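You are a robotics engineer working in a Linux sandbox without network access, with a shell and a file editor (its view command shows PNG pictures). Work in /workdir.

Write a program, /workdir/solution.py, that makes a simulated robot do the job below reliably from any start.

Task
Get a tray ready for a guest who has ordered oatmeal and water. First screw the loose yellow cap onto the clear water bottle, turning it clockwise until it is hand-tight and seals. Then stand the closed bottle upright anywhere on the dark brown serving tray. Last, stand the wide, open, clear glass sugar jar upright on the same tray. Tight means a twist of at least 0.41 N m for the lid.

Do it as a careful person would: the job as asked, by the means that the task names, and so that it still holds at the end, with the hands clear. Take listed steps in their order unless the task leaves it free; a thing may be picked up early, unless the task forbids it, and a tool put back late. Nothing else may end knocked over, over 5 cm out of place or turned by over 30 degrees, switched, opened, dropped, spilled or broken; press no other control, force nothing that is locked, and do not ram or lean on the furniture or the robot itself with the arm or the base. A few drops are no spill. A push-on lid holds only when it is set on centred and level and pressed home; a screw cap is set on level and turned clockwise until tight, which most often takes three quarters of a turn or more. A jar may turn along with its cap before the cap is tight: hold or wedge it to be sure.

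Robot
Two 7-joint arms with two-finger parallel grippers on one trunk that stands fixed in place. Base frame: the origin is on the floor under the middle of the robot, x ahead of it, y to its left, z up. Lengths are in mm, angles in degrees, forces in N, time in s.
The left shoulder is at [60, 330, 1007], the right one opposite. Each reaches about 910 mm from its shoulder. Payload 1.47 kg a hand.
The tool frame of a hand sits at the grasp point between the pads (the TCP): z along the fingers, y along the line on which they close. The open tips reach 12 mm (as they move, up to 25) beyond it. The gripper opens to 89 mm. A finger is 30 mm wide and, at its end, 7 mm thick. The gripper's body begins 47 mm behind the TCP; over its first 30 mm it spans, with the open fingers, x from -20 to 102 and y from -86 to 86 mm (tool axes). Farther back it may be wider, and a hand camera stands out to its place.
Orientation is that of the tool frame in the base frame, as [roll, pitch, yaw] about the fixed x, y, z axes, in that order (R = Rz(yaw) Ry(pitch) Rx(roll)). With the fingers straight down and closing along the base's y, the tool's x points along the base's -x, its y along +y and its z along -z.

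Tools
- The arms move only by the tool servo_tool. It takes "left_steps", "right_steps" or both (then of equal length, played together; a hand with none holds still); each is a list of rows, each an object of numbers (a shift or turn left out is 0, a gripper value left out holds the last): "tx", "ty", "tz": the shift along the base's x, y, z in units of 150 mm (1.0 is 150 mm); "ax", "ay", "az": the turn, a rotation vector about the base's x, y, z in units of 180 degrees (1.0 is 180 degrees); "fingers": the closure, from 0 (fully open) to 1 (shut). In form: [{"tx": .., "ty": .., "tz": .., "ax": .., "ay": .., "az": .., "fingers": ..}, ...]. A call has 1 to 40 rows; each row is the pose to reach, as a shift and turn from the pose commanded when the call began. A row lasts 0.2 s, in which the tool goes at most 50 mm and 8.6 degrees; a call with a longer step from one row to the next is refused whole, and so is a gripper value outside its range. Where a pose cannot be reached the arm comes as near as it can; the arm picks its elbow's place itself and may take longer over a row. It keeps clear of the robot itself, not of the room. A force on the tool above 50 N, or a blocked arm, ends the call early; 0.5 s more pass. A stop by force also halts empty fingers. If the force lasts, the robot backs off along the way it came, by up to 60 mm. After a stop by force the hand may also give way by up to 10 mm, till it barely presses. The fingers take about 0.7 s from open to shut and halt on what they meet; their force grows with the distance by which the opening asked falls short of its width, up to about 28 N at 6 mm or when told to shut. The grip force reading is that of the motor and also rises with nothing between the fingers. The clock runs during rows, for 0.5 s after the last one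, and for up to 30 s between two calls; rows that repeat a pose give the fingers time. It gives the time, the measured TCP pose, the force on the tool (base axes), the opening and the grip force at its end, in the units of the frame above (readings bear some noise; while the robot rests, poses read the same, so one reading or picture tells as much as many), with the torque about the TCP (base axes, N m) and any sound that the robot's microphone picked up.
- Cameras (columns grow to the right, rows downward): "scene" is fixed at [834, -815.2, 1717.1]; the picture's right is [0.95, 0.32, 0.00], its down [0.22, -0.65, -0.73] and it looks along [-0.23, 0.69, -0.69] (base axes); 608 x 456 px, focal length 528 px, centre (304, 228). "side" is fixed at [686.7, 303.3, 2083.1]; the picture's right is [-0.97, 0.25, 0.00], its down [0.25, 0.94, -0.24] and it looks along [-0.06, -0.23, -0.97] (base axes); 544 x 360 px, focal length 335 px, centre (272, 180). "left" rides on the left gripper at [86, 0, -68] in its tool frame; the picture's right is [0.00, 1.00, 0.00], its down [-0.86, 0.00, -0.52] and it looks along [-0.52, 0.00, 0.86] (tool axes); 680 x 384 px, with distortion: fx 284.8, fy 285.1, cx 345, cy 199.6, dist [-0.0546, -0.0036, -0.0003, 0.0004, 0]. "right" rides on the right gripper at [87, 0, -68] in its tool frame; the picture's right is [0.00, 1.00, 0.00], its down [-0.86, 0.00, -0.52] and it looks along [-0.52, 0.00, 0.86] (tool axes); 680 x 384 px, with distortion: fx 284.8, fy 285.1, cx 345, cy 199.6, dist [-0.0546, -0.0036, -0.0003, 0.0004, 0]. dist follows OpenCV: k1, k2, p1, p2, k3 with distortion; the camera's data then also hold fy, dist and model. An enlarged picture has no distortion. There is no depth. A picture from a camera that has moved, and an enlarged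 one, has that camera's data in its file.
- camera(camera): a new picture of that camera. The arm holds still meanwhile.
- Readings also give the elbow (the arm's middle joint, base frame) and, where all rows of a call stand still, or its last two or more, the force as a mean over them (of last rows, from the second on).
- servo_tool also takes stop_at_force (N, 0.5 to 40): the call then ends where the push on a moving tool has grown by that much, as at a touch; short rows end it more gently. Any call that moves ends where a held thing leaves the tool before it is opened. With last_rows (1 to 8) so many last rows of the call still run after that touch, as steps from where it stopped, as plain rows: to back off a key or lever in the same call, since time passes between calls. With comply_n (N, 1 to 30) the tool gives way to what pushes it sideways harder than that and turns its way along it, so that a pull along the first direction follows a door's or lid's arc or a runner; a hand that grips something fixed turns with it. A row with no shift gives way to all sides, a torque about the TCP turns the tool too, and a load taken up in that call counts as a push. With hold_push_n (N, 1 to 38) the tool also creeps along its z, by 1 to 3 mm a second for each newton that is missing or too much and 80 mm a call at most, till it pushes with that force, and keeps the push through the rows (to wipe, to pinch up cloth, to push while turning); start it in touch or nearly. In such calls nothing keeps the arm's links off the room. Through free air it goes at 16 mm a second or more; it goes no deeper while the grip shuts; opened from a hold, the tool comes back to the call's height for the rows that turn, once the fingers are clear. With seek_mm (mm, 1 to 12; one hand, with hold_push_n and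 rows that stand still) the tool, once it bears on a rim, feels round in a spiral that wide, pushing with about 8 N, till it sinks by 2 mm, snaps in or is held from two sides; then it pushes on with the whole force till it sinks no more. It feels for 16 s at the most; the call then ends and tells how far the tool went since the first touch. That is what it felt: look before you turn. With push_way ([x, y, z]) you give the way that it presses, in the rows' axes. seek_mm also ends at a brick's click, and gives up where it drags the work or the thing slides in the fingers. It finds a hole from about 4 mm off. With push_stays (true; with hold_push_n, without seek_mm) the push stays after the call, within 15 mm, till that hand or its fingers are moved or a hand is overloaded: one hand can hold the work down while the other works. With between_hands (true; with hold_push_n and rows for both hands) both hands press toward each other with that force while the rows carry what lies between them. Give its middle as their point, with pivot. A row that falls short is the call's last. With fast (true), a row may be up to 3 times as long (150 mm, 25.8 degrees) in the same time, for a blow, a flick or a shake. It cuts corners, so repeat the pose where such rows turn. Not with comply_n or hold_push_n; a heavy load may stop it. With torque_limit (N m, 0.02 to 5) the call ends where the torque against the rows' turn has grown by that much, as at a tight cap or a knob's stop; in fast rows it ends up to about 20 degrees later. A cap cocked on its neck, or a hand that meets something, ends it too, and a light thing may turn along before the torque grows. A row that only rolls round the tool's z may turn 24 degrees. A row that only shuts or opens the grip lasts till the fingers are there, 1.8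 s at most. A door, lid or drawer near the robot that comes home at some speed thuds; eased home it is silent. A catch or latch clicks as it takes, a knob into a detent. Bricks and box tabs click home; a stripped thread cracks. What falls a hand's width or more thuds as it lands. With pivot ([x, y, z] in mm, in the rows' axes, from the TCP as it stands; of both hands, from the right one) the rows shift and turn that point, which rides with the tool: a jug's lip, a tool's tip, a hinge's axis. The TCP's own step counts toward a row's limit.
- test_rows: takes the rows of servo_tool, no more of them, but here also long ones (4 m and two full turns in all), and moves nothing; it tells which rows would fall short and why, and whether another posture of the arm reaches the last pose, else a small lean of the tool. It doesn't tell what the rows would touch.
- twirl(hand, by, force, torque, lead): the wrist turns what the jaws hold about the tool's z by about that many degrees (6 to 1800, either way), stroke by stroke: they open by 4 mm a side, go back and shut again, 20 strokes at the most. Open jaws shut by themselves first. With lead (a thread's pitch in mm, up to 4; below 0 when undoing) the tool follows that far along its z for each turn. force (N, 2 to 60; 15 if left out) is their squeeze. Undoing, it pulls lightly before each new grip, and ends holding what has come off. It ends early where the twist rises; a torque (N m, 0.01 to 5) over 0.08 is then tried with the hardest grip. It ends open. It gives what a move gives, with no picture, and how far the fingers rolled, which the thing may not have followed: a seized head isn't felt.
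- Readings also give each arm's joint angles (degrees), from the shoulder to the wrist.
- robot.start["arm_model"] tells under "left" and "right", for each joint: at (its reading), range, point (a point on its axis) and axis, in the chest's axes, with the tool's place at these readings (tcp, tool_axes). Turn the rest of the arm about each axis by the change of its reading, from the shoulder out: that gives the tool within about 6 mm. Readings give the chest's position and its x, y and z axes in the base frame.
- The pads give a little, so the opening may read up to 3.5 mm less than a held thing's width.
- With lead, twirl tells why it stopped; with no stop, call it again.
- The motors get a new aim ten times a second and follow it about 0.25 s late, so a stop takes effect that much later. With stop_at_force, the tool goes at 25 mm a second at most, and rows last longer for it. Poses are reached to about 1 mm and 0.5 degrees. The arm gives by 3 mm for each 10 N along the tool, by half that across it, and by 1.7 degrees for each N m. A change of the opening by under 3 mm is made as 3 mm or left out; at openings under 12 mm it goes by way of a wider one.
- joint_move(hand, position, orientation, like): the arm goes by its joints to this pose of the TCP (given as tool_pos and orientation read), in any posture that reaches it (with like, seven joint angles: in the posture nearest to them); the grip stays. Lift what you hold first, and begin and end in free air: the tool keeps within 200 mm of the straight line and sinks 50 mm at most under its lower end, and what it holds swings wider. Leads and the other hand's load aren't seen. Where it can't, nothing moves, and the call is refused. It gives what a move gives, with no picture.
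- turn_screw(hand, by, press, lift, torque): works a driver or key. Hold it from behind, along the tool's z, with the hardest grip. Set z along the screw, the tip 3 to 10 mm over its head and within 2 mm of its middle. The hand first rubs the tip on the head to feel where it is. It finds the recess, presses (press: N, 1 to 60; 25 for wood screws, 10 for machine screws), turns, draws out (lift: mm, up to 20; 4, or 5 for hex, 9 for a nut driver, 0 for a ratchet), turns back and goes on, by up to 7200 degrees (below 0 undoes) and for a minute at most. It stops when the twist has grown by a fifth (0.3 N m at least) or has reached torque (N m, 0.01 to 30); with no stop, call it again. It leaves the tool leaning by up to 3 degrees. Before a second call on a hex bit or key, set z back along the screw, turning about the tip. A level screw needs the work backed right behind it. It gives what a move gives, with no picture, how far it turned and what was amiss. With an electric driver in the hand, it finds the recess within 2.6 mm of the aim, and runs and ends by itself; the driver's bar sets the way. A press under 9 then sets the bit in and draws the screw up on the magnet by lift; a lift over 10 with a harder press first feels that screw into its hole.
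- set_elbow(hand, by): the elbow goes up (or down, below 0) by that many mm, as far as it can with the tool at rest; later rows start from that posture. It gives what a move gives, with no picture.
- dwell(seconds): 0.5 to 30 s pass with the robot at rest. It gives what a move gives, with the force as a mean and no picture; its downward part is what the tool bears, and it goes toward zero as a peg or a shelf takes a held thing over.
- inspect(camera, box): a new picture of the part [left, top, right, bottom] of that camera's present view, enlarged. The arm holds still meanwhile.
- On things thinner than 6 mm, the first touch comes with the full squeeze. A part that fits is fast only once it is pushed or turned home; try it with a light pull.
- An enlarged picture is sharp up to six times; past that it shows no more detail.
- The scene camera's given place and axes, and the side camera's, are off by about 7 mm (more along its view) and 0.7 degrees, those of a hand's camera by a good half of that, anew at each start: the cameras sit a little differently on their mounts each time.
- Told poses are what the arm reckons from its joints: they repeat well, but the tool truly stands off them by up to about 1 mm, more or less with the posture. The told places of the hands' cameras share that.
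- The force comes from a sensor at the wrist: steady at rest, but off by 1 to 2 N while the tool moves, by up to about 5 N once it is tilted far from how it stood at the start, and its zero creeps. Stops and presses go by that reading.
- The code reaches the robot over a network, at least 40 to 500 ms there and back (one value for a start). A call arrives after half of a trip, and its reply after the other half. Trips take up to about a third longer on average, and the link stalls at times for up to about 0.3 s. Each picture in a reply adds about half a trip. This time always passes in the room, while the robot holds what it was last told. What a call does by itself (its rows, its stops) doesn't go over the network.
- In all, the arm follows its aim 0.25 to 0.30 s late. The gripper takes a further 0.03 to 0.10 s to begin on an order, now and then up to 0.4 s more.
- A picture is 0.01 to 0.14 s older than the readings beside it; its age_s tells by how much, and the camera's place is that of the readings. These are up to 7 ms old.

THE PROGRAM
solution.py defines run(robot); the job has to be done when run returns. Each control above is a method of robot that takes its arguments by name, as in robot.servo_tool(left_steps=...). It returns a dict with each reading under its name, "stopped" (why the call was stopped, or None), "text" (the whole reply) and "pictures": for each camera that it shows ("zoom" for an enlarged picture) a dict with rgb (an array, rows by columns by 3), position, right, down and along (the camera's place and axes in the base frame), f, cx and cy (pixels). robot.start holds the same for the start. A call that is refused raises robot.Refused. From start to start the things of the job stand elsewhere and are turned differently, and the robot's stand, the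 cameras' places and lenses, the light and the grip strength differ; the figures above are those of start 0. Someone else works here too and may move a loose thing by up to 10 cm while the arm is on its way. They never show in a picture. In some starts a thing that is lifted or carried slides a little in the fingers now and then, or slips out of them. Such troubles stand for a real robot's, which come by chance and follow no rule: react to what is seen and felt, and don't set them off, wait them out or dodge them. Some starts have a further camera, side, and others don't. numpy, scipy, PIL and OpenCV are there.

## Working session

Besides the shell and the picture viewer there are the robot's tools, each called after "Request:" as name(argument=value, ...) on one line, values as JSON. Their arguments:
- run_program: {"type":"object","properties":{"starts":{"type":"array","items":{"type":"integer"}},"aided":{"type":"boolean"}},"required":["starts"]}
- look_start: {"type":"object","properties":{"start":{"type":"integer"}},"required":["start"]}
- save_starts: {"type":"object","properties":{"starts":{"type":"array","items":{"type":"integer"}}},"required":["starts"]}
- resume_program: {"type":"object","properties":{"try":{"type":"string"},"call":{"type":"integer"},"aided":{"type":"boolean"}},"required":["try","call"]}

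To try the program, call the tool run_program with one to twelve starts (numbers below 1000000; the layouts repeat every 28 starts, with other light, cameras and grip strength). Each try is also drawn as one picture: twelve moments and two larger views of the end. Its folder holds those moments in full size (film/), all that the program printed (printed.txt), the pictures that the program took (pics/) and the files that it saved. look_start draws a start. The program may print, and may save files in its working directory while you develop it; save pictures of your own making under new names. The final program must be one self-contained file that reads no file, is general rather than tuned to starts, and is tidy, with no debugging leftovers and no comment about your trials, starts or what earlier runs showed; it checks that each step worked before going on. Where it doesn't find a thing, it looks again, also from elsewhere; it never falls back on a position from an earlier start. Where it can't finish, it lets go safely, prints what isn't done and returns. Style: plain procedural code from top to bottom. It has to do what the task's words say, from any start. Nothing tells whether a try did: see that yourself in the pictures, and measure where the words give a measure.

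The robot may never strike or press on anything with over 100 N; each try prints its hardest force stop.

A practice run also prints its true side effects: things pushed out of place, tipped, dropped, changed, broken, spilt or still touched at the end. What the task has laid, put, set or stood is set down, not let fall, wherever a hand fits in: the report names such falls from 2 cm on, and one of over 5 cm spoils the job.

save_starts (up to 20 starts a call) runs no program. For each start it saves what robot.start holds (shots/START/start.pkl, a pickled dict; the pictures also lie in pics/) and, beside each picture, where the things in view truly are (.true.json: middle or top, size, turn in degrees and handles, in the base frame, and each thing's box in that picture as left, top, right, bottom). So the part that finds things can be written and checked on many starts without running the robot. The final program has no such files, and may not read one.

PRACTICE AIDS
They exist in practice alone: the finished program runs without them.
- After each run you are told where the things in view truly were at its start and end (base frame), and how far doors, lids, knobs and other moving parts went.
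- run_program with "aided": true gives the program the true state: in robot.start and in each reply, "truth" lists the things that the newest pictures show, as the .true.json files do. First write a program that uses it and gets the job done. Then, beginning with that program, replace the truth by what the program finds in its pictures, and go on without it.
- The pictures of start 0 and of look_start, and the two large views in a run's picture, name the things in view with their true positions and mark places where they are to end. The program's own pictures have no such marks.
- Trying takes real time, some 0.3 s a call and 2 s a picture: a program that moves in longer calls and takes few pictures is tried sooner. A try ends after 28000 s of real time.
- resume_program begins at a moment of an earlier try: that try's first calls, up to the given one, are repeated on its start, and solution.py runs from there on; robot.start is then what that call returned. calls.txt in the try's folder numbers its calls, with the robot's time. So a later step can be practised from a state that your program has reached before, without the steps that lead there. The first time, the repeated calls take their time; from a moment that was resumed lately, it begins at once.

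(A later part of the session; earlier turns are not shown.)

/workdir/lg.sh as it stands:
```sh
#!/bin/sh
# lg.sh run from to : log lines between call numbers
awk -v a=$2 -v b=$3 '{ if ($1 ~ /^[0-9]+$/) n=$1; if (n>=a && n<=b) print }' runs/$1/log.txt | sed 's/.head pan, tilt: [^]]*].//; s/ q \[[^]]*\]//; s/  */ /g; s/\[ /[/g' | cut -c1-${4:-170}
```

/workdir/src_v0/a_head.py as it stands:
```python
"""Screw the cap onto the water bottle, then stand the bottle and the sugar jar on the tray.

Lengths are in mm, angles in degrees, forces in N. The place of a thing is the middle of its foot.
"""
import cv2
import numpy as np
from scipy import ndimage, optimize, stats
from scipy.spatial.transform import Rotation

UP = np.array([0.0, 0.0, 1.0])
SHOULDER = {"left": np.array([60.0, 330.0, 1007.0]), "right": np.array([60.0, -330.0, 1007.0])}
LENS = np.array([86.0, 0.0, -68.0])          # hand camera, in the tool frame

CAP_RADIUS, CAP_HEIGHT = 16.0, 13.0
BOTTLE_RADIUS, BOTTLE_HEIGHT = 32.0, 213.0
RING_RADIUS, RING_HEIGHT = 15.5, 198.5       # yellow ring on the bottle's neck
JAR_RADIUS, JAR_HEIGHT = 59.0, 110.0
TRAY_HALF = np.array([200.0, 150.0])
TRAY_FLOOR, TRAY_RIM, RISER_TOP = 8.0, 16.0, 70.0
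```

```bash
cd /workdir && cat src/*.py | wc -l && ls src && cat src/a_head.py src/b*.py src/c*.py
```

```text
790
a_head.py
b_geom.py
c_see.py
d_arm.py
e_scene.py
f_job.py
"""Screw the cap onto the water bottle, then stand the bottle and the sugar jar on the tray.

The right hand takes the cap from above and the left hand takes the bottle from the side. The jar
is wider than the jaws, so it is pinched by its wall; the right hand stands it on the bare lane
along the counter's front edge, and the left hand takes it from there to the tray.

Lengths are in mm, angles in degrees, forces in N. The place of a thing is the middle of its foot.
"""
from types import SimpleNamespace

import cv2
import numpy as np
from scipy import ndimage, optimize, stats
from scipy.spatial.transform import Rotation

UP = np.array([0.0, 0.0, 1.0])
LEVEL = np.array([1.0, 1.0, 0.0])
SHOULDER = {"left": np.array([60.0, 330.0, 0.0]), "right": np.array([60.0, -330.0, 0.0])}
PARKED = {"left": 400.0, "right": -440.0}    # y at which a hand is out of the other's way
SCREW_REACH = 595.0                          # from the shoulder, with the fingers straight down

ROUGH_TOP = 865.0                            # the counter's height, until it has been measured
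LOOKOUT = 365.0                              # height of a hand that looks down on the counter
CAP_LIFT, LOW_LIFT, RIM_LIFT = 10, 26, 38    # heights at which things are carried
GRASP_ROOM, PUSH_ROOM = 110.0, 155.0         # between cap and bottle, to take the cap and to push it over
TWIST = 0.55                                 # N m, with a margin over the 0.41 that seals
TIPS = 22.9                                  # how far the fingers reach beyond the TCP, opened for the cap
TRIES = 8

TRAY_HALF = np.array([200.0, 150.0])
TRAY_FLOOR, TRAY_RIM, RISER_TOP, NECK_TOP = 8.0, 13.5, 70.0, 213.0

# radius, low, high: the cylinder by which a thing is seen; sure: the least score that counts as seen.
# grip: the TCP from the foot (ahead, to the right, up) and the fingers' tilt; standoff: what is
# added to these where the approach begins; held: the openings at which the jaws hold the thing.
CAP = SimpleNamespace(name="cap", radius=15.4, low=0.0, high=13.0, sure=0.42, body=16.0, roll=-150,
                      grip=(0, 0, 26, 0), standoff=(-30, 0, 250, 15), opening=48, held=(27, 36))
LOOSE_CAP = SimpleNamespace(**{**vars(CAP), "high": 31.0, "sure": 0.15})
BOTTLE = SimpleNamespace(name="open bottle", radius=16.0, low=196.0, high=200.5, sure=0.25, body=32.0, roll=0,
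                         grip=(-2, 0, 100, 80), standoff=(-150, 0, 155, -15), opening=89, held=(56, 68))
CLOSED = SimpleNamespace(**{**vars(BOTTLE), "name": "closed bottle", "radius": 15.0, "high": 215.3, "sure": 0.35})
JAR = SimpleNamespace(name="jar", radius=59.0, low=0.0, high=110.0, sure=0.48, body=60.0, roll=0,
                      grip=(0, 57, 88, 30), standoff=(-110, 0, 190, 0), opening=44, held=(2, 16))


# ---------------------------------------------------------------- pictures

def unit(v):
    return v / (np.linalg.norm(v, axis=-1, keepdims=True) + 1e-9)


def apart(a, b):
    """Level distance between places."""
    return np.linalg.norm((a - b) * LEVEL, axis=-1)


def project(pic, points):
    """Pixels at which points of the base frame appear."""
    d = np.asarray(points, float) - pic["position"]
    depth = np.maximum(d @ pic["along"], 1.0)
    x, y = d @ pic["right"] / depth, d @ pic["down"] / depth
    k1, k2, p1, p2, k3 = pic.get("dist", np.zeros(5))
    r = np.minimum(x * x + y * y, 3.0)
    gain = 1 + k1 * r + k2 * r ** 2 + k3 * r ** 3
    u = x * gain + 2 * p1 * x * y + p2 * (r + 2 * x * x)
    v = y * gain + p1 * (r + 2 * y * y) + 2 * p2 * x * y
    return np.stack([pic["cx"] + pic["f"] * u, pic["cy"] + pic.get("fy", pic["f"]) * v], -1)


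def sample(pic, image, points, outside=0.0):
    """Values of an image at a two-dimensional array of points."""
    pixels = np.clip(project(pic, points), -9, 9999).astype(np.float32)
    return cv2.remap(image, pixels, None, cv2.INTER_LINEAR, borderValue=(outside,) * 3)


def level_grid(centre, half, step):
    """Level grid of points round centre; rows run along x, columns along y."""
    xs, ys = (np.arange(-h, h + step / 2, step) for h in np.broadcast_to(half, 2))
    return np.stack(np.meshgrid(xs, ys, [0.0], indexing="ij"), -1)[:, :, 0] + centre


def circle(radius, height, count):
    turn = np.arange(count) * 2 * np.pi / count
    return np.stack([radius * np.cos(turn), radius * np.sin(turn), np.full(count, float(height))], -1)


def climb(score, start, step):
    """The nearest peak of a score, and its height."""
    simplex = np.vstack([start, start + np.eye(len(start)) * step])
    found = optimize.minimize(lambda x: -score(x), start, method="Nelder-Mead",
                              options={"initial_simplex": simplex, "xatol": 0.03, "fatol": 1e-4})
    return found.x, -found.fun


def tints(pic):
    """Smoothed logarithms of a picture's red, green and blue."""
    return cv2.split(np.log(cv2.GaussianBlur(pic["rgb"].astype(np.float32), (0, 0), 0.7) + 15))


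def yellowness(pic):
    """High on the cap and the neck's ring, near zero on wood, tray and counter."""
    red, green, blue = tints(pic)
    return np.clip(green - blue - 1.3 * np.abs(red - green), -0.05, 0.4)


def mount_error(pics, position, axes, width):
    """Shift of a hand camera on its mount (tool axes), from where its own fingertips appear."""
    light = np.max([p["rgb"].max(2) for p in pics], 0).astype(np.float32)
    light = np.minimum(light, 130)
    s = np.linspace(0.15, 0.85, 8)[:, None]
    edges = [([15, 5.5, 12], [15, 1.5, 12], [0.7, 0, 0.7]),
             ([15, 0, 12], [-15, 0, 12], [0, -1, 0]),
             ([-15, 0, 12], [-15, 0, -15], [0, -1, 0])]
    points = np.vstack([(a + s * np.subtract(b, a) + [0, width / 2, 0]) * [1, side, 1]
                        for side in (1, -1) for a, b, _ in edges])
    outward = np.vstack([np.tile(out, (len(s), 1)) * [1, side, 1] for side in (1, -1) for _, _, out in edges])

    def contrast(shifts, reach):
        at = points - np.reshape(shifts, (-1, 1, 3))
        beside, on = (sample(pics[-1], light, position + (at + k * outward) @ axes.T) for k in (reach, -reach))
        return np.sqrt(np.maximum(beside - on, 0)).mean(1)

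    shifts = np.mgrid[-15:16:1.5, -15:16:1.5, -18:19:1.5].reshape(3, -1).T
    return climb(lambda x: contrast(x, 0.6)[0], shifts[contrast(shifts, 1.2).argmax()], 0.7)[0]


def yellow_score(thing, pic, reach=1.3):
    """Score for feet of a thing with an upright yellow cylinder: yellow within its outline, none beyond."""
    image = yellowness(pic)
    spokes = circle(1.0, 0.0, 24)
    levels = np.tile(np.linspace(thing.low, thing.high, 5)[1:4], 2)[:, None]

    def score(feet):
        feet = np.reshape(feet, (-1, 1, 3))
        rays = feet + thing.radius * spokes + UP * (thing.low + thing.high) / 2 - pic["position"]
        far = (rays * spokes).sum(-1, keepdims=True) > 0
        sides = unit(np.cross(UP, feet - pic["position"])) * np.repeat([1, -1], 3)[:, None]
        points = feet + np.hstack([thing.radius * spokes + UP * np.where(far, thing.high, thing.low),
                                   thing.radius * sides + UP * levels])
        outward = np.hstack([unit(np.cross(rays, np.cross(UP, spokes))), sides])
        inner, outer = (sample(pic, image, points + k * outward, np.nan) for k in (-reach, reach))
        if thing is BOTTLE:
            outer = np.maximum(outer, sample(pic, image, points - (5 + reach) * outward, np.nan))
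        step = np.nan_to_num(inner - outer)
        return (step / (np.abs(step) + 0.15)).mean(1)
    return score


def patch_score(thing, pic):
    """Score for places of the cap, however it lies: yellow about its middle, and nowhere round it."""
    image = yellowness(pic)
    rings = np.vstack([circle(share * thing.radius, 10, 24) for share in (1.75, 0.9, 0.6, 0.3)])

    def score(feet):
        yellow = sample(pic, image, np.reshape(feet, (-1, 1, 3)) + rings)
        return yellow[:, 24:].mean(1) - yellow[:, :24].max(1)
    return score


def glass_score(thing, pic):
    """Score for feet of the jar: edges run along its rim and round its bottom, but not outside the rim."""
    image = np.mean(tints(pic), 0)
    slope = cv2.Sobel(image, -1, 1, 0) + 1j * cv2.Sobel(image, -1, 0, 1)
    power = ndimage.gaussian_filter(np.abs(slope) ** 2, 1)
    grain = ndimage.gaussian_filter(slope ** 2, 1) / (power + np.percentile(power, 25) + 1e-6)
    grain = np.dstack([grain.real, grain.imag]).astype(np.float32)

    def outlined(feet, radius, height):
        points = np.reshape(feet, (-1, 1, 3)) + circle(radius, height, 48)
        pixels = project(pic, points) @ [1, 1j]
        course = np.angle(np.roll(pixels, 1, 1) - np.roll(pixels, -1, 1))
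        return -(sample(pic, grain, points) @ [1, 1j] * np.exp(-2j * course)).real.mean(1)

    def score(feet):
        rim, outside = (outlined(feet, thing.radius + more, thing.high) for more in (-0.3, 8))
        return (rim + outlined(feet, thing.radius - 3.5, 3) - np.maximum(outside, 0)) / 2
    return score


def tray_score(pic, reach):
    """Score for poses (x, y, z, yaw) of the tray: dark within its rim, light beyond."""
    image = tints(pic)[0]
    along = np.linspace(-0.8, 0.8, 12)
    normals = np.repeat([1, 1j, -1, -1j], len(along))
    square = normals * (1 + 1j * np.tile(along, 4))
    rim = square.real * TRAY_HALF[0] + 1j * square.imag * TRAY_HALF[1]

    def score(poses):
        poses = np.reshape(poses, (-1, 1, 4))
        sides = [(rim + k * normals) * np.exp(1j * np.radians(poses[..., 3])) for k in (-reach, reach)]
        inner, outer = (poses[..., :3] + np.dstack([s.real, s.imag, np.full(s.shape, TRAY_RIM)]) for s in sides)
        step = np.nan_to_num(sample(pic, image, outer, np.nan) - sample(pic, image, inner, np.nan))
        return np.clip((step - 0.1) / 0.6, 0, 1).mean(1)
    return score


def peaks(score, candidates, count=1):
    """The candidates with the highest scores, well apart from each other."""
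    candidates = np.reshape(candidates, (-1, np.shape(candidates)[-1]))
    scores = np.concatenate([score(candidates[i:i + 4000]) for i in range(0, len(candidates), 4000)])
    found = []
    for _ in range(count):
        found.append(candidates[scores.argmax()])
        scores[np.linalg.norm(candidates - found[-1], axis=1) < 15] = -1
    return found


def score_of(thing, pic):
    return (glass_score if thing is JAR else patch_score if thing is LOOSE_CAP else yellow_score)(thing, pic)


def hollow_up(pic, cap):
    """Whether the cap lies open side up: then its top is dark within a light rim."""
    rim, inside = sample(pic, tints(pic)[0], [cap + circle(radius, CAP.high, 24) for radius in (14, 10.5)])
    return np.median(rim - inside) > 0.18


def on_edge(pic, near):
    """Foot and axis of a cap that stands on its edge, seen from straight above; None where there is none."""
    grid = level_grid(near + UP * CAP.radius, 28, 0.5)
    patch = grid[sample(pic, yellowness(pic), grid) > 0.25]
    if not 0.7 < len(patch) * 0.5 ** 2 / (2 * CAP.radius * CAP.high) < 1.6:
        return None
    axis = np.r_[np.linalg.eigh(np.cov(patch[:, :2].T))[1][:, 0], 0]
    return patch.mean(0) - UP * CAP.radius, axis * np.sign(axis.sum())


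def counter_edge(pics, height):
    """Slope and intercept of the counter's front edge, x against y, where its wooden side ends."""
    found = []
    for pic in pics:
        red, _, blue = tints(pic)
        grid = level_grid([540, pic["position"][1], height - 30], [180, 250], 2)[:, ::5]
        fall = ndimage.correlate1d(sample(pic, red - blue, grid), np.repeat([1, -1], 8), axis=0)
        found.extend(grid[fall.argmax(0), np.arange(grid.shape[1])])
    x, y, _ = np.transpose(found)
    return tuple(stats.siegelslopes(x, y))
```

```bash
cd /workdir && cat src/d*.py src/e*.py src/f_job.py
```

```text
# ---------------------------------------------------------------- arms

def act(job, control, **arguments):
    """Use one of the robot's controls and keep its readings; gives why it was stopped, or None."""
    job.now.update(getattr(job.robot, control)(**arguments))
    return job.now["stopped"]


def pose(job, hand):
    axes = Rotation.from_euler("xyz", job.now[hand + "_orientation"], degrees=True).as_matrix()
    return np.array(job.now[hand + "_tool_pos"], float), axes


def bearing(hand, place):
    away = place - SHOULDER[hand]
    return np.degrees(np.arctan2(away[1], away[0]))


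def aim(hand, place, tilt, roll=0.0):
    """Tool axes with the fingers tilted from straight down, away from the shoulder toward a place."""
    return Rotation.from_euler("ZYZ", [bearing(hand, place), 180 - tilt, 180 + roll], degrees=True).as_matrix()


def move(job, hand, position, axes=None, speed=160.0, **options):
    """Go in a straight line, with a soft start and end; gives why the move was stopped, or None."""
    start, start_axes = pose(job, hand)
    turn = np.zeros(3) if axes is None else np.degrees(Rotation.from_matrix(axes @ start_axes.T).as_rotvec())
    seconds = max(np.linalg.norm(position - start), 4.5 * np.linalg.norm(turn)) / speed
    pace = np.convolve(np.ones(min(int(5 * seconds) + 1, 38)), np.ones(3))
    steps = np.outer(pace.cumsum() / pace.sum(), np.r_[(position - start) / 150, turn / 180])
    rows = [dict(zip(("tx", "ty", "tz", "ax", "ay", "az"), step)) for step in steps.tolist()]
    return act(job, "servo_tool", **{hand + "_steps": rows}, **options)


def lower(job, hand, by, speed=12.0):
    """Go down until something is touched; tells whether that happened."""
    return bool(move(job, hand, pose(job, hand)[0] - UP * by, speed=speed, stop_at_force=3.5))


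def rise(job, hand, by):
    move(job, hand, pose(job, hand)[0] + UP * by, speed=40)


def set_opening(job, hand, opening):
    act(job, "servo_tool", **{hand + "_steps": [{"fingers": 1 - opening / 89}] * 3})


def holds(job, hand, thing):
    return thing.held[0] < job.now[hand + "_width"] < thing.held[1] and job.now[hand + "_finger_force"] > 5


def lookout(job, hand, place):
    """Pose high above a place, or as near to it as the arm reaches."""
    away = unit((place - SHOULDER[hand]) * LEVEL) * np.clip(apart(place, SHOULDER[hand]), 380, 670)
    return SHOULDER[hand] + away + UP * (job.top + LOOKOUT), aim(hand, place, 35)


def go_above(job, hand, place):
    """Rise clear of everything and go above a place, with the elbow up and the camera looking down."""
    here = pose(job, hand)[0]
    for stop in [place] if here[2] > job.top + LOOKOUT - 50 else [here, place]:
        position, axes = lookout(job, hand, stop)
        swing = float(bearing(hand, position) * -np.sign(SHOULDER[hand][1]))
        try:
            stopped = act(job, "joint_move", hand=hand, position=position.tolist(), like=[swing, 0, 0, 100, 0, 45, 0],
                          orientation=Rotation.from_matrix(axes).as_euler("xyz", degrees=True).tolist())
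        except job.robot.Refused:
            stopped = move(job, hand, position, axes)
        if stopped:
            raise RuntimeError(f"the {hand} arm was stopped: {stopped}")


def park(job, hand):
    go_above(job, hand, lane(job, PARKED[hand], 40))


# ---------------------------------------------------------------- the counter and what is on it

def lane(job, y, depth=None):
    """Places on the counter at y, by default in the middle of the bare lane along its front edge."""
    x = np.polyval(job.edge, y) + (job.lane if depth is None else depth)
    return np.stack(np.broadcast_arrays(x, y, job.top), -1)


def behind_edge(job, places):
    return places[..., 0] - np.polyval(job.edge, places[..., 1])


def within_tray(job, places):
    """How far places lie inside the tray's outline; below zero, how far outside."""
    local = (places - job.tray[:3]) @ Rotation.from_euler("z", job.tray[3], degrees=True).as_matrix()
    beyond = np.abs(local[..., :2]) - TRAY_HALF
    return -np.linalg.norm(np.maximum(beyond, 0), axis=-1) - np.minimum(beyond.max(-1), 0)


def on_ground(job, places):
    """Places brought to the height of the counter, or of the tray's floor."""
    return places * LEVEL + UP * (job.top + TRAY_FLOOR * (within_tray(job, places) > 0))[..., None]


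def look(job, hand, box=None):
    """A picture from a hand's camera, or an enlarged part of it, with the camera's place corrected."""
    if box is None:
        act(job, "camera", camera=hand)
    else:
        act(job, "inspect", camera=hand, box=box)
    pic = job.now["pictures"][hand if box is None else "zoom"]
    job.pic = {**pic, "position": pic["position"] + pose(job, hand)[1] @ job.mount[hand]}
    return job.pic


def examine(job, hand, pic, thing, foot, loose=0):
    """Enlarge the part of a picture where a thing should be; gives its foot, or None if it isn't there.

    With loose, the thing may be that much higher or lower, and its height is measured too."""
    heights = thing.low - 8 - loose, thing.high + 8 + loose
    pixels = project(pic, foot + np.vstack([circle(thing.radius + 22, height, 12) for height in heights]))
    first, last = np.clip([pixels.min(0), pixels.max(0)], 0, pic["rgb"].shape[1::-1]).astype(int)
    if (last - first).min() < 20:
        return None
    score = score_of(thing, look(job, hand, first.tolist() + last.tolist()))
    found = peaks(score, [level_grid(foot + UP * up, 14, 1) for up in range(-loose, loose + 1, 2)])[0]
    free = 3 if loose else 2
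    found[:free], quality = climb(lambda x: score(np.r_[x, foot[free:]])[0], found[:free], 0.7)
    return found if quality > thing.sure else None


def search(job, hand, thing, near):
    """Find a thing from above, beginning near a place and going on along the counter."""
    for shift in ([0, 0, 0], [-50, 110, 0], [-50, -110, 0], [70, 220, 0], [70, -220, 0]):
        place = near + shift
        place[1] = np.clip(place[1], *((-130, 560) if hand == "left" else (-460, 90)))
        go_above(job, hand, lane(job, place[1], np.clip(behind_edge(job, place) - 90, -30, 150)))
        pic = look(job, hand)
        feet = on_ground(job, level_grid(lane(job, place[1], 170), [180, 340], 3 if thing is JAR else 2))
        if thing is JAR:
            feet = np.vstack([feet, feet + UP * RISER_TOP])
        for foot in peaks(score_of(thing, pic), feet, 3):
            found = examine(job, hand, pic, thing, foot)
            if found is not None:
                return found
    raise RuntimeError(f"the {thing.name} is not to be seen standing on the counter")


def find_cap(job):
    """Note where the cap is, seen from straight above; gives its axis if it stands on its edge, else None."""
    for _ in range(TRIES):
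        near = search(job, "right", LOOSE_CAP, job.cap)
        go_above(job, "right", near)
        flat = examine(job, "right", look(job, "right"), CAP, near)
        found = on_edge(job.pic, near) if flat is None else (flat, None)
        if found:
            job.cap, axis = found
            return axis
    raise RuntimeError("the cap neither lies flat nor stands on its edge")


def find_tray(job):
    """Look at the tray from above and note its pose, which begins with the middle of its foot."""
    for y in (330, 470, 220):
        go_above(job, "left", lane(job, y, 80))
        pic = look(job, "left")
        tray = np.r_[lane(job, y, 160), 60]
        for step, counts in ((15, [10, 16, 0, 18]), (5, [5, 5, 5, 5]), (2, [5, 5, 5, 5])):
            offsets = np.stack(np.meshgrid(*(np.arange(-n, n + 1) for n in counts)), -1)
            tray = peaks(tray_score(pic, step + 1), tray + offsets * step * [1, 1, 1, 1 / 3])[0]
        score = tray_score(pic, 2)
        job.tray, quality = climb(lambda x: score(x)[0], tray, 1.0)
        if quality > 0.27:
            return
    raise RuntimeError("the tray is not to be seen")


def survey(job):
    """Find the counter's edge and height, how the hands' cameras sit, the tray and the bare lane."""
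    first = [job.now["pictures"][hand] for hand in SHOULDER]
    job.edge = counter_edge(first, job.top)
    for hand, y, before in zip(SHOULDER, (330, -130), first):
        go_above(job, hand, lane(job, y, 80))
        job.mount[hand] = mount_error([before, look(job, hand)], *pose(job, hand), job.now[hand + "_width"])

    find_tray(job)
    job.top = job.tray[2]
    job.edge = counter_edge(first, job.top)

    pic = look(job, "right")
    grid = level_grid(lane(job, -130, 180) + UP * RISER_TOP, [160, 340], 4)
    red, _, blue = (sample(pic, tint, grid) for tint in tints(pic))
    wood = ndimage.binary_opening((red - blue > 0.45) & (red > np.median(red) - 0.25), np.ones((10, 10)))
    job.lane = behind_edge(job, grid[wood]).min(initial=200) / 2 - 5


def lane_spot(job, thing, near, fits=lambda spots: True):
    """The nearest place on the lane that the left hand reaches, is clear of the tray and fits a further need."""
    for depth in np.linspace(job.lane, thing.body + 12, 4):
        spots = lane(job, np.arange(-320.0, 320.0, 2), depth)
        clear = (within_tray(job, spots) < -thing.body - 12) & (apart(spots, SHOULDER["left"]) < 840) & fits(spots)
        if clear.any():
            return spots[clear][apart(spots[clear], near).argmin()]
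    raise RuntimeError(f"there is no room on the counter for the {thing.name}")


def tray_spot(job, along):
    """A place on the tray's long axis."""
    turn = np.radians(job.tray[3])
    return on_ground(job, job.tray[:3] + along * np.array([np.cos(turn), np.sin(turn), 0]))


# ---------------------------------------------------------------- taking and setting down

def grasp_pose(hand, thing, foot, share=0.0, taken_at=None):
    """Pose of the hand on a thing, or a share of the way back to where the approach begins."""
    ahead, right, up, tilt = np.add(thing.grip, share * np.array(thing.standoff))
    if thing is JAR:
        lean = 0.28 * max(apart(foot if taken_at is None else taken_at, SHOULDER[hand]) - 780, 0)
        up, tilt = up + 0.8 * lean, tilt + lean
    forward = unit((foot - SHOULDER[hand]) * LEVEL)
    return foot + ahead * forward + right * np.cross(forward, UP) + up * UP, aim(hand, foot, tilt, thing.roll)


def hanging(job, hand, thing, taken_at):
    """Where the foot of the thing in a hand is, if it hasn't slid."""
    foot = position = pose(job, hand)[0]
    for _ in range(4):
        foot = foot + position - grasp_pose(hand, thing, foot, 0.0, taken_at)[0]
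    return foot


def sag(job, hand, thing, foot):
    """How far a held thing has slid down in the fingers: the jar by its outline, the bottle by its ring."""
    pic = look(job, hand)
    drops = np.arange(0, 45, 1.5)
    if thing is JAR:
        return foot[2] - peaks(glass_score(thing, pic), [level_grid(foot - UP * drop, 12, 1.5) for drop in drops])[0][2]
    front = foot + thing.radius * unit((pic["position"] - foot) * LEVEL)
    return drops[sample(pic, yellowness(pic), [front + np.outer(thing.low - drops, UP)])[0] > 0.3].max(initial=0)


def grasp(job, hand, thing, foot):
    """Close in on a thing, looking again on the way; gives its foot once it is held, else None."""
    set_opening(job, hand, thing.opening)
    for share in (1.0, 0.6, 0.3):
        stopped = move(job, hand, *grasp_pose(hand, thing, foot, share), speed=160 * share)
        seen = None if stopped else examine(job, hand, look(job, hand), thing, foot)
        if seen is None:
            move(job, hand, *grasp_pose(hand, thing, foot, 1.0))
            return None
        foot = seen
    position, axes = grasp_pose(hand, thing, foot)
    move(job, hand, position + UP * (4 if thing is CAP else 0), axes, speed=25, stop_at_force=5)
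    if np.linalg.norm(pose(job, hand)[0] - position) < 8:
        if thing is CAP and lower(job, hand, 30, speed=6):
            foot[2] = pose(job, hand)[0][2] - TIPS
            move(job, hand, *grasp_pose(hand, thing, foot), speed=25)
        set_opening(job, hand, 0)
        if holds(job, hand, thing):
            return foot
    release(job, hand, thing, foot)
    return None


def take(job, hand, thing, near):
    """Find a thing and grasp it; gives where it stands."""
    for attempt in range(TRIES):
        if attempt or np.linalg.norm(pose(job, hand)[0] - grasp_pose(hand, thing, near, 1.0)[0]) > 50:
            near = search(job, hand, thing, near)
        foot = grasp(job, hand, thing, near)
        if foot is not None:
            return foot
    raise RuntimeError(f"the {thing.name} could not be grasped")


def release(job, hand, thing, taken_at):
    """Let go and back off; gives the place under the hand, where the thing should now stand."""
    foot = hanging(job, hand, thing, taken_at)
    set_opening(job, hand, thing.opening)
    for share in (0.5, 1.0):
        move(job, hand, *grasp_pose(hand, thing, foot, share, taken_at), speed=120 * share)
    return on_ground(job, foot) + UP * RISER_TOP * over_riser(job, foot, taken_at)


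def over_riser(job, foot, taken_at):
    return taken_at[2] > job.top + RISER_TOP / 2 and behind_edge(job, foot) > job.lane + 15


def can_stand(job, thing, foot, taken_at):
    """Whether a carried thing hangs over level ground, rather than the tray's rim, the riser's edge or the cap."""
    over_rim = -thing.body - 5 < within_tray(job, foot) < thing.body + 15
    over_cap = thing is BOTTLE and apart(foot, job.cap) < thing.body + CAP.body + 8
    return apart(foot, taken_at) < 10 or not (over_rim or over_cap or over_riser(job, foot, taken_at))


def route(job, start, end, lift):
    """Short legs that take a thing from where it stands to above another place, by the lane."""
    if max(within_tray(job, start), within_tray(job, end)) > 0:
        lift = max(lift, RIM_LIFT)
    corners = [start, start + UP * lift]
    if within_tray(job, start) < 0 and behind_edge(job, start) > job.lane + 25:
        way_out = lane(job, start[1])
        corners += [np.r_[way_out[:2], start[2] + lift], way_out + UP * lift]
    corners.append(np.r_[end[:2], job.top + lift])
    return [foot for a, b in zip(corners, corners[1:])
            for foot in np.linspace(a, b, int(np.linalg.norm(b - a) / 130 + 1.95))[1:]]


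def carry(job, hand, thing, start, end, lift=LOW_LIFT):
    """Carry a held thing to above a place, raising it by as much as it slides; tells whether it arrived.

    The way ends where the thing is felt to slip or to touch something, unless it can't stand there."""
    legs, slid = route(job, start, end, lift), 0.0
    rise(job, hand, 4)
    while legs and slid < 60:
        position, axes = grasp_pose(hand, thing, legs[0] + UP * slid, 0.0, start)
        stopped = move(job, hand, position, axes, speed=25, stop_at_force=2.5)
        if stopped:
            set_opening(job, hand, 0)
        foot = hanging(job, hand, thing, start)
        if not holds(job, hand, thing) or (stopped and can_stand(job, thing, foot, start)):
            print(f"The {thing.name} slipped or touched something on its way.")
            return False
        more = 0 if thing is CAP or over_riser(job, foot, start) else sag(job, hand, thing, foot) - slid
        if stopped:
            more = max(more, 12)
        else:
            legs.pop(0)
        if more > 6:
            rise(job, hand, more)
            slid += more
    return not legs


def set_down(job, hand, thing, taken_at):
    """Lower a carried thing until it stands and let go; gives where it should now be."""
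    if holds(job, hand, thing):
        lower(job, hand, hanging(job, hand, thing, taken_at)[2] - job.top + 8)
    return release(job, hand, thing, taken_at)


def bring(job, hand, thing, near, goal):
    """Take a thing and stand it at a goal; gives where it is then seen standing."""
    for _ in range(TRIES):
        start = take(job, hand, thing, near)
        carry(job, hand, thing, start, goal)
        near = set_down(job, hand, thing, start)
        seen = examine(job, hand, look(job, hand), thing, near)
        if seen is not None and apart(seen, goal) < 20:
            return seen
    raise RuntimeError(f"the {thing.name} could not be brought to its place")


def serve(job, thing, foot, along):
    """Stand a thing on the tray, and see from above that it is well within the rim."""
    for _ in range(TRIES):
        foot = bring(job, "left", thing, foot, tray_spot(job, along))
        find_tray(job)
        if within_tray(job, foot) > thing.body + 15:
            return
    raise RuntimeError(f"the {thing.name} does not stand on the tray")


# ---------------------------------------------------------------- the cap

def topple(job, foot, way):
    """Push the cap over where it stands on its edge, with a side of the shut fingertips."""
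    roll = (bearing("right", foot) - np.degrees(np.arctan2(way[1], way[0])) + 165) % 90 - 165
    move(job, "right", foot - 34 * way + UP * 80, aim("right", foot, 0, roll), speed=100)
    set_opening(job, "right", 0)
    for ahead, up in ((-34, 42), (8, 55)):
        if move(job, "right", foot + ahead * way + up * UP, speed=20, stop_at_force=5):
            break
    rise(job, "right", 100)
    set_opening(job, "right", CAP.opening)


def turn_over(job, foot):
    """Put the held cap down and turn it over: stand it on its edge with a corner of the fingertips, then push."""
    plumb, leaning, swung = (aim("right", SHOULDER["left"], tilt) for tilt in (0, 65, -25))
    in_hand = np.array([-12, 0, 20.5])
    move(job, "right", pose(job, "right")[0], plumb, speed=80)
    lower(job, "right", pose(job, "right")[0][2] - job.top - 10)
    set_opening(job, "right", 42)
    rise(job, "right", 6)
    position = foot + UP * CAP.high / 2 - leaning @ in_hand
    move(job, "right", position + UP * 12, leaning, speed=80, stop_at_force=8)
    move(job, "right", position, leaning, speed=12, stop_at_force=3.5)
    set_opening(job, "right", 0)
    rise(job, "right", 14)
    move(job, "right", foot + UP * 24 - swung @ in_hand, swung, speed=80, stop_at_force=8)
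    lower(job, "right", 25, speed=6)
    set_opening(job, "right", 42)
    rise(job, "right", 45)
    topple(job, foot, plumb[:, 0])


def screw_spot(job, bottle):
    """Where the bottle gets its cap: where it stands if the right hand reaches that, else on the lane."""
    if apart(bottle, SHOULDER["right"]) < SCREW_REACH:
        return bottle
    return lane_spot(job, BOTTLE, bottle, lambda spots: apart(spots, SHOULDER["right"]) < SCREW_REACH - 10)


def hold_bottle(job, bottle):
    """Hold the bottle where it stands within the right hand's reach; gives that place."""
    for _ in range(TRIES):
        start = take(job, "left", BOTTLE, bottle)
        spot = screw_spot(job, start)
        if spot is start:
            return start
        carry(job, "left", BOTTLE, start, spot)
        bottle = set_down(job, "left", BOTTLE, start)
    raise RuntimeError("the bottle could not be brought within the right hand's reach")


def seat_cap(job, bottle):
    """Set the held cap on the held bottle; tells whether it has sunk over the neck."""
    neck = bottle + UP * NECK_TOP
    move(job, "right", *grasp_pose("right", CAP, neck + UP * 22), speed=80)
    pic = look(job, "right")
    ring = examine(job, "right", pic, BOTTLE, bottle)
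    cap = examine(job, "right", pic, CAP, neck + UP * 24, loose=14)
    if ring is None or cap is None:
        return False
    hang = pose(job, "right")[0] - cap
    move(job, "right", np.r_[ring[:2], neck[2] + 3] + hang, speed=25, stop_at_force=4)
    lower(job, "right", 18, speed=6)
    if pose(job, "right")[0][2] - hang[2] > neck[2] - 7.5:
        act(job, "servo_tool", right_steps=[{}] * 5, hold_push_n=5, seek_mm=5)
    if pose(job, "right")[0][2] - hang[2] > neck[2] - 6:
        return False
    set_opening(job, "right", 46)
    move(job, "right", *grasp_pose("right", CAP, ring + UP * (NECK_TOP - 6.5)), speed=25)
    return True


def tighten(job):
    """Turn the seated cap clockwise; tells whether it ran down its thread and then bears the twist."""
    act(job, "twirl", hand="right", by=900, force=20, torque=TWIST, lead=3)
    slack = job.now["right_moment"][2]
    set_opening(job, "right", 0)
    for _ in range(20 if job.now["fingers rolled"] > 120 else 0):
        act(job, "servo_tool", right_steps=[{"az": -1 / 180}] * 3)
        twist = job.now["right_moment"][2] - slack
        if holds(job, "right", CAP) and twist >= TWIST:
            print(f"The cap is tight: it bears {twist:.2f} N m.")
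            return True
    return False


def screw_on(job, bottle):
    """Take the held cap to the held bottle and screw it on; tells whether it is tight, else it is put back."""
    start = hanging(job, "right", CAP, None)
    side = unit((start - bottle) * LEVEL)
    way = [bottle * LEVEL + 180 * side + UP * start[2], bottle + 50 * side + UP * (NECK_TOP + 25)]
    for foot in way:
        if holds(job, "right", CAP):
            move(job, "right", *grasp_pose("right", CAP, foot), speed=100)
    for _ in range(4):
        if holds(job, "right", CAP) and seat_cap(job, bottle):
            if tighten(job):
                return True
            act(job, "twirl", hand="right", by=-450, force=30, lead=-3)
            set_opening(job, "right", 0)
    if not holds(job, "right", CAP):
        print("The cap has left the fingers.")
        return False
    rise(job, "right", 25)
    for foot in reversed(way):
        move(job, "right", *grasp_pose("right", CAP, foot), speed=80)
    lower(job, "right", start[2] - job.top + 20)
    return False


def fetch_cap(job, bottle):
    """Take the cap just seen out of the left hand's way; tells whether it is held, closed side up."""
    upside_down = hollow_up(job.pic, job.cap)
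    start = grasp(job, "right", CAP, job.cap)
    if start is None:
        return False
    job.top += start[2] - job.cap[2]
    aside = lane(job, min(PARKED["right"], screw_spot(job, bottle)[1] - 240), job.lane - 8)
    if not carry(job, "right", CAP, start, aside, CAP_LIFT if bottle[1] > start[1] else NECK_TOP + 40):
        job.cap = set_down(job, "right", CAP, start)
        return False
    job.cap = aside
    if upside_down:
        turn_over(job, aside)
    return not upside_down


def close_bottle(job):
    """Screw the cap onto the bottle; gives where the closed bottle stands.

    Where there is room, the bottle first goes to the cap's left, so that the cap need not be lifted over it."""
    bottle = job.cap = lane(job, -100, 160)
    for _ in range(2 * TRIES):
        bottle = search(job, "right", BOTTLE, bottle)
        axis = find_cap(job)
        room = GRASP_ROOM if axis is None else PUSH_ROOM
        spot = lane_spot(job, BOTTLE, job.cap + [0, room + 20, 0], lambda spots: apart(spots, job.cap) > room + 8)
        if apart(bottle, job.cap) < room or bottle[1] < job.cap[1] < spot[1]:
            park(job, "right")
            bottle = bring(job, "left", BOTTLE, bottle, spot)
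            park(job, "left")
        elif axis is not None:
            topple(job, job.cap, axis)
        elif fetch_cap(job, bottle):
            bottle = hold_bottle(job, bottle)
            tight = screw_on(job, bottle)
            job.cap = pose(job, "right")[0]
            set_opening(job, "right", CAP.opening)
            rise(job, "right", 40)
            park(job, "right")
            release(job, "left", BOTTLE, bottle)
            if tight:
                return bottle
            park(job, "left")
    raise RuntimeError("the cap could not be screwed on")


# ---------------------------------------------------------------- the job

def let_go(job, hand):
    """Set down what a hand holds, open it and draw it back."""
    if job.now[hand + "_finger_force"] > 5 and job.now[hand + "_width"] > 2:
        lower(job, hand, pose(job, hand)[0][2] - job.top, speed=25)
        set_opening(job, hand, min(job.now[hand + "_width"] + 30, 89))
        position, axes = pose(job, hand)
        move(job, hand, position - 70 * axes[:, 2] + UP * 40, speed=40)


def run(robot):
    job = SimpleNamespace(robot=robot, now=dict(robot.start), top=ROUGH_TOP, mount=dict.fromkeys(SHOULDER, np.zeros(3)))
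    to_do = ["screw the cap onto the bottle", "stand the bottle on the tray", "stand the jar on the tray"]
    try:
        survey(job)
        bottle = close_bottle(job)
        to_do.pop(0)

        find_tray(job)
        serve(job, CLOSED, bottle, 95)
        to_do.pop(0)

        jar = bring(job, "right", JAR, lane(job, -380, 240), lane_spot(job, JAR, lane(job, -20)))
        park(job, "right")
        find_tray(job)
        serve(job, JAR, jar, -60)
        print("Done: the closed bottle and the jar stand on the tray.")
    except (RuntimeError, robot.Refused) as trouble:
        print(f"Not done: {', '.join(to_do)}. Reason: {trouble}.")
        for hand in ("right", "left"):
            let_go(job, hand)
```

```bash
cd /workdir && ./lg.sh 025_start264 88 135 220; cat runs/025_start264/printed.txt; ls runs/025_start264 runs/025_start264/pics | head -120
```

```text
88 SEE grasp left open bottle ok q 0.46 [541.5 0.8 855.8] exp [0.4 -0.2 0. ] err [1.5 -0.2 -0.2]
89 t131 take/grasp/move L [540.2 2.4 955.4] F [0.3 0.3 0.4] Mz -0.06 w 88.8 0.1 
90 t132 take/grasp/set_opening L [539.7 2.1 955.6] F [-0.2 0.3 0.4] Mz -0.08 w 61.6 27.8 
 TRUE lid [535. -179. 867. 0.] yaw 171.0
91 t136 close_bottle/screw_on/move R [531.7 -178.3 892.5] F [0.5 0.2 -0.2] Mz 0.01 w 31.2 27.9 
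 TRUE lid [541. -50. 1094. 0.] yaw -177.0
92 t140 close_bottle/screw_on/move R [538.4 -49.8 1119.2] F [0.4 0. -0.1] Mz 0.01 w 31.2 27.9 
 TRUE lid [544. 1. 1091. 0.] yaw -172.0
93 t141 screw_on/seat_cap/move R [541.6 0.7 1117. ] F [0.3 0.1 0.1] Mz 0.03 w 31.2 27.8 
95 SEE seat_cap right open bottle ok q 0.45 [540.6 1.4 855.8] exp [-1. 0.6 0. ] err [-0.4 -0.6 -0.2]
96 SEE seat_cap right cap ok q 0.70 [547.4 1. 1085.2] exp [5.9 0.2 -7.6] err [3.4 -0. -5.8]
 TRUE lid [537. 2. 1080. 0.] yaw -174.0
97 t144 screw_on/seat_cap/move R [534.9 1.8 1103.9] F [0.2 0.2 -0.2] Mz 0.03 w 31.2 27.8 
 TRUE lid [537. 2. 1068. 0.] yaw -174.0
98 t148 seat_cap/lower/move R [534.7 1.8 1092.2] F [0.2 0.2 -0.1] Mz 0.02 w 31.2 28.1 ['stopped in row 16 (right hand): TOUCH']
 TRUE lid [496. 18. 987. 166.] yaw -1.0
99 t149 screw_on/seat_cap/set_opening R [534.7 1.8 1092.2] F [0.2 -0.2 -0.2] Mz 0.02 w 46.4 0.1 
100 t151 screw_on/seat_cap/move R [540.9 0.9 1088.6] F [0.2 0.2 0. ] Mz 0.02 w 46.4 0.0 
101 t183 close_bottle/screw_on/tighten R [540.8 2.1 1087.6] F [0.2 0.1 -0.6] Mz 0.02 w 39.2 0.0 ['fingers rolled: 456.0', 'strokes: 4', 'stopped: the twist at the wrist rose to the torque asked for']
102 t185 screw_on/tighten/set_opening R [540.5 2.2 1087.6] F [-0.4 -0.2 0.4] Mz 0.14 w 25.2 28.0 
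103 t186 close_bottle/screw_on/tighten R [540.3 2.3 1087.6] F [-0.8 -0.2 -0.4] Mz 0.33 w 25.2 28.1 
104 t187 close_bottle/screw_on/tighten R [540.3 2.3 1087.4] F [-0.6 -0.2 -0.2] Mz 0.47 w 25.6 27.9 
105 t188 close_bottle/screw_on/tighten R [540.5 2.2 1087.4] F [-1.2 -0.2 -0.2] Mz 0.46 w 25.6 28.7 
106 t190 close_bottle/screw_on/tighten R [540.4 2.2 1087.4] F [-0.9 -0.2 -0.2] Mz 0.39 w 25.6 27.6 
107 t191 close_bottle/screw_on/tighten R [540.3 2.1 1087.3] F [-1. 0.2 0.2] Mz 0.19 w 24.8 28.2 
108 t193 close_bottle/screw_on/tighten R [540.5 2.5 1087.3] F [-0.9 -1.3 -0.2] Mz 0.36 w 25.2 27.9 
109 t194 close_bottle/screw_on/tighten R [540.3 2.4 1087.3] F [-0.3 -0.8 -0.4] Mz 0.41 w 25.2 27.6 
110 t195 close_bottle/screw_on/tighten R [540.6 2.2 1087.3] F [-1.1 0.2 -0.1] Mz 0.39 w 25.2 27.5 
111 t196 close_bottle/screw_on/tighten R [540.4 2.2 1087.3] F [-0.9 -0.4 -0.2] Mz 0.32 w 25.2 27.1 
112 t198 close_bottle/screw_on/tighten R [540.3 2.3 1087.3] F [-0.7 0. -0.3] Mz 0.35 w 25.2 28.3 
113 t199 close_bottle/screw_on/tighten R [540.5 2.1 1087.3] F [-0.9 -0.2 -0.6] Mz 0.35 w 25.2 28.1 
114 t200 close_bottle/screw_on/tighten R [540.2 2. 1087.2] F [-0.3 -0.7 0. ] Mz 0.28 w 25.2 28.2 
115 t201 close_bottle/screw_on/tighten R [540.6 2.7 1087.2] F [-1. -1.3 0.3] Mz 0.26 w 25.2 28.5 
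116 t202 close_bottle/screw_on/tighten R [540.6 2.5 1087.2] F [-0.5 -0.3 -0.5] Mz 0.29 w 25.2 27.6 
117 t204 close_bottle/screw_on/tighten R [540.5 2.5 1087.2] F [-0.9 0.1 -0.1] Mz 0.21 w 25.2 28.2 
118 t205 close_bottle/screw_on/tighten R [540.6 2.4 1087.2] F [-0.6 0.1 0. ] Mz 0.28 w 25.2 27.4 
119 t206 close_bottle/screw_on/tighten R [540.5 2.4 1087.1] F [-0.6 -0.4 -0.3] Mz 0.24 w 25.2 27.8 
120 t207 close_bottle/screw_on/tighten R [540.4 2.4 1087.1] F [0.1 0.3 -0.3] Mz 0.16 w 25.2 28.0 
121 t209 close_bottle/screw_on/tighten R [540.6 2.4 1087. ] F [-0.4 0.3 0. ] Mz 0.21 w 25.2 28.2 
122 t210 close_bottle/screw_on/tighten R [540.5 2.3 1087. ] F [-0.4 -0.1 -0.3] Mz 0.22 w 25.2 28.0 
123 t252 close_bottle/screw_on R [540.3 2.6 1091. ] F [0. 0. -0.5] Mz 0.0 w 39.2 0.1 ['fingers rolled: -450.0', 'strokes: 6']
124 t253 close_bottle/screw_on/set_opening R [540.1 2.6 1091. ] F [-0.7 -0.1 -0.5] Mz 0.01 w 25.2 28.2 
125 t255 close_bottle/set_opening R [540.1 2.6 1091. ] F [-0.1 0. -0.5] Mz 0.01 w 48.0 0.0 
126 t257 close_bottle/rise/move R [540.7 3. 1130.6] F [0.1 0. -0.1] Mz 0.01 w 48.0 0.0 
127 t260 close_bottle/park/go_above R [541.1 2.4 1220.8] F [-0.9 -0.2 -0.3] Mz -0.02 w 48.0 0.0 
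128 t263 close_bottle/park/go_above R [488.4 -439.6 1221. ] F [-0.1 -0.1 -0.5] Mz 0.0 w 48.0 0.0 
129 t264 close_bottle/release/set_opening L [539.3 3.1 955.1] F [0.3 0.6 0.4] Mz -0.1 w 88.8 0.0 
 TRUE lid [439. 57. 1067. 158.] yaw 0.0
130 t267 close_bottle/release/move L [477.6 45.4 1032.7] F [0.4 0.7 0.2] Mz -0.12 w 88.8 0.0 
 TRUE lid [382. 95. 1147. 150.] yaw 2.0
131 t269 close_bottle/release/move L [415. 86.9 1110.3] F [0.3 0.6 0.3] Mz -0.09 w 88.8 0.1 
132 t271 close_bottle/park/go_above L [415. 87.1 1220.7] F [0.1 0.5 0.2] Mz -0.04 w 88.8 0.0 ['heard: thud']
133 t274 close_bottle/park/go_above L [519.1 399.3 1221.3] F [-0.1 0.3 0.4] Mz -0.04 w 88.8 0.1 
134 t276 close_bottle/search/go_above R [452. 2.8 1220.2] F [-0.3 0.2 -0.5] Mz 0.0 w 48.0 0.1 
The cap has left the fingers.
Not done: screw the cap onto the bottle, stand the bottle on the tray, stand the jar on the tray. Reason: the cap is not to be seen standing on the counter.
runs/025_start264:
calls.txt
film
film.png
log.txt
pics
printed.txt
solution.py
w002.pkl
w004.pkl
w006.pkl
w007.pkl
w009.pkl
w012.pkl
w015.pkl
w019.pkl
w023.pkl
w026.pkl
w029.pkl
w035.pkl
w037.pkl
w039.pkl
w044.pkl
w049.pkl
w052.pkl
w055.pkl
w059.pkl
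w062.pkl
w065.pkl
w077.pkl
w081.pkl
w084.pkl
w087.pkl
w094.pkl
w135.pkl
w138.pkl
w143.pkl
w148.pkl
w153.pkl
w158.pkl
z010.pkl
z013.pkl
z016.pkl
z020.pkl
z024.pkl
z027.pkl
z030.pkl
z045.pkl
z050.pkl
z053.pkl
z056.pkl
z060.pkl
z063.pkl
z066.pkl
z078.pkl
z082.pkl
z085.pkl
z088.pkl
z095.pkl
z096.pkl
z136.pkl
z139.pkl
z140.pkl
z141.pkl
z144.pkl
z145.pkl
z146.pkl
z149.pkl
z150.pkl
z151.pkl
z154.pkl
z155.pkl
z156.pkl
z159.pkl
z160.pkl
z161.pkl

runs/025_start264/pics:
000_left.json
000_left.png
000_right.json
000_right.png
000_scene.json
000_scene.png
000_side.json
000_side.png
002_left.json
002_left.png
005_right.json
005_right.png
007_left.json
007_left.png
008_right.json
008_right.png
010_right.json
010_right.png
011_zoom.json
011_zoom.png
013_right.json
013_right.png
014_zoom.json
014_zoom.png
017_right.json
017_right.png
018_zoom.json
018_zoom.png
022_left.json
022_left.png
023_zoom.json
023_zoom.png
026_left.json
026_left.png
027_zoom.json
027_zoom.png
030_left.json
030_left.png
031_zoom.json
031_zoom.png
033_left.json
033_left.png
```

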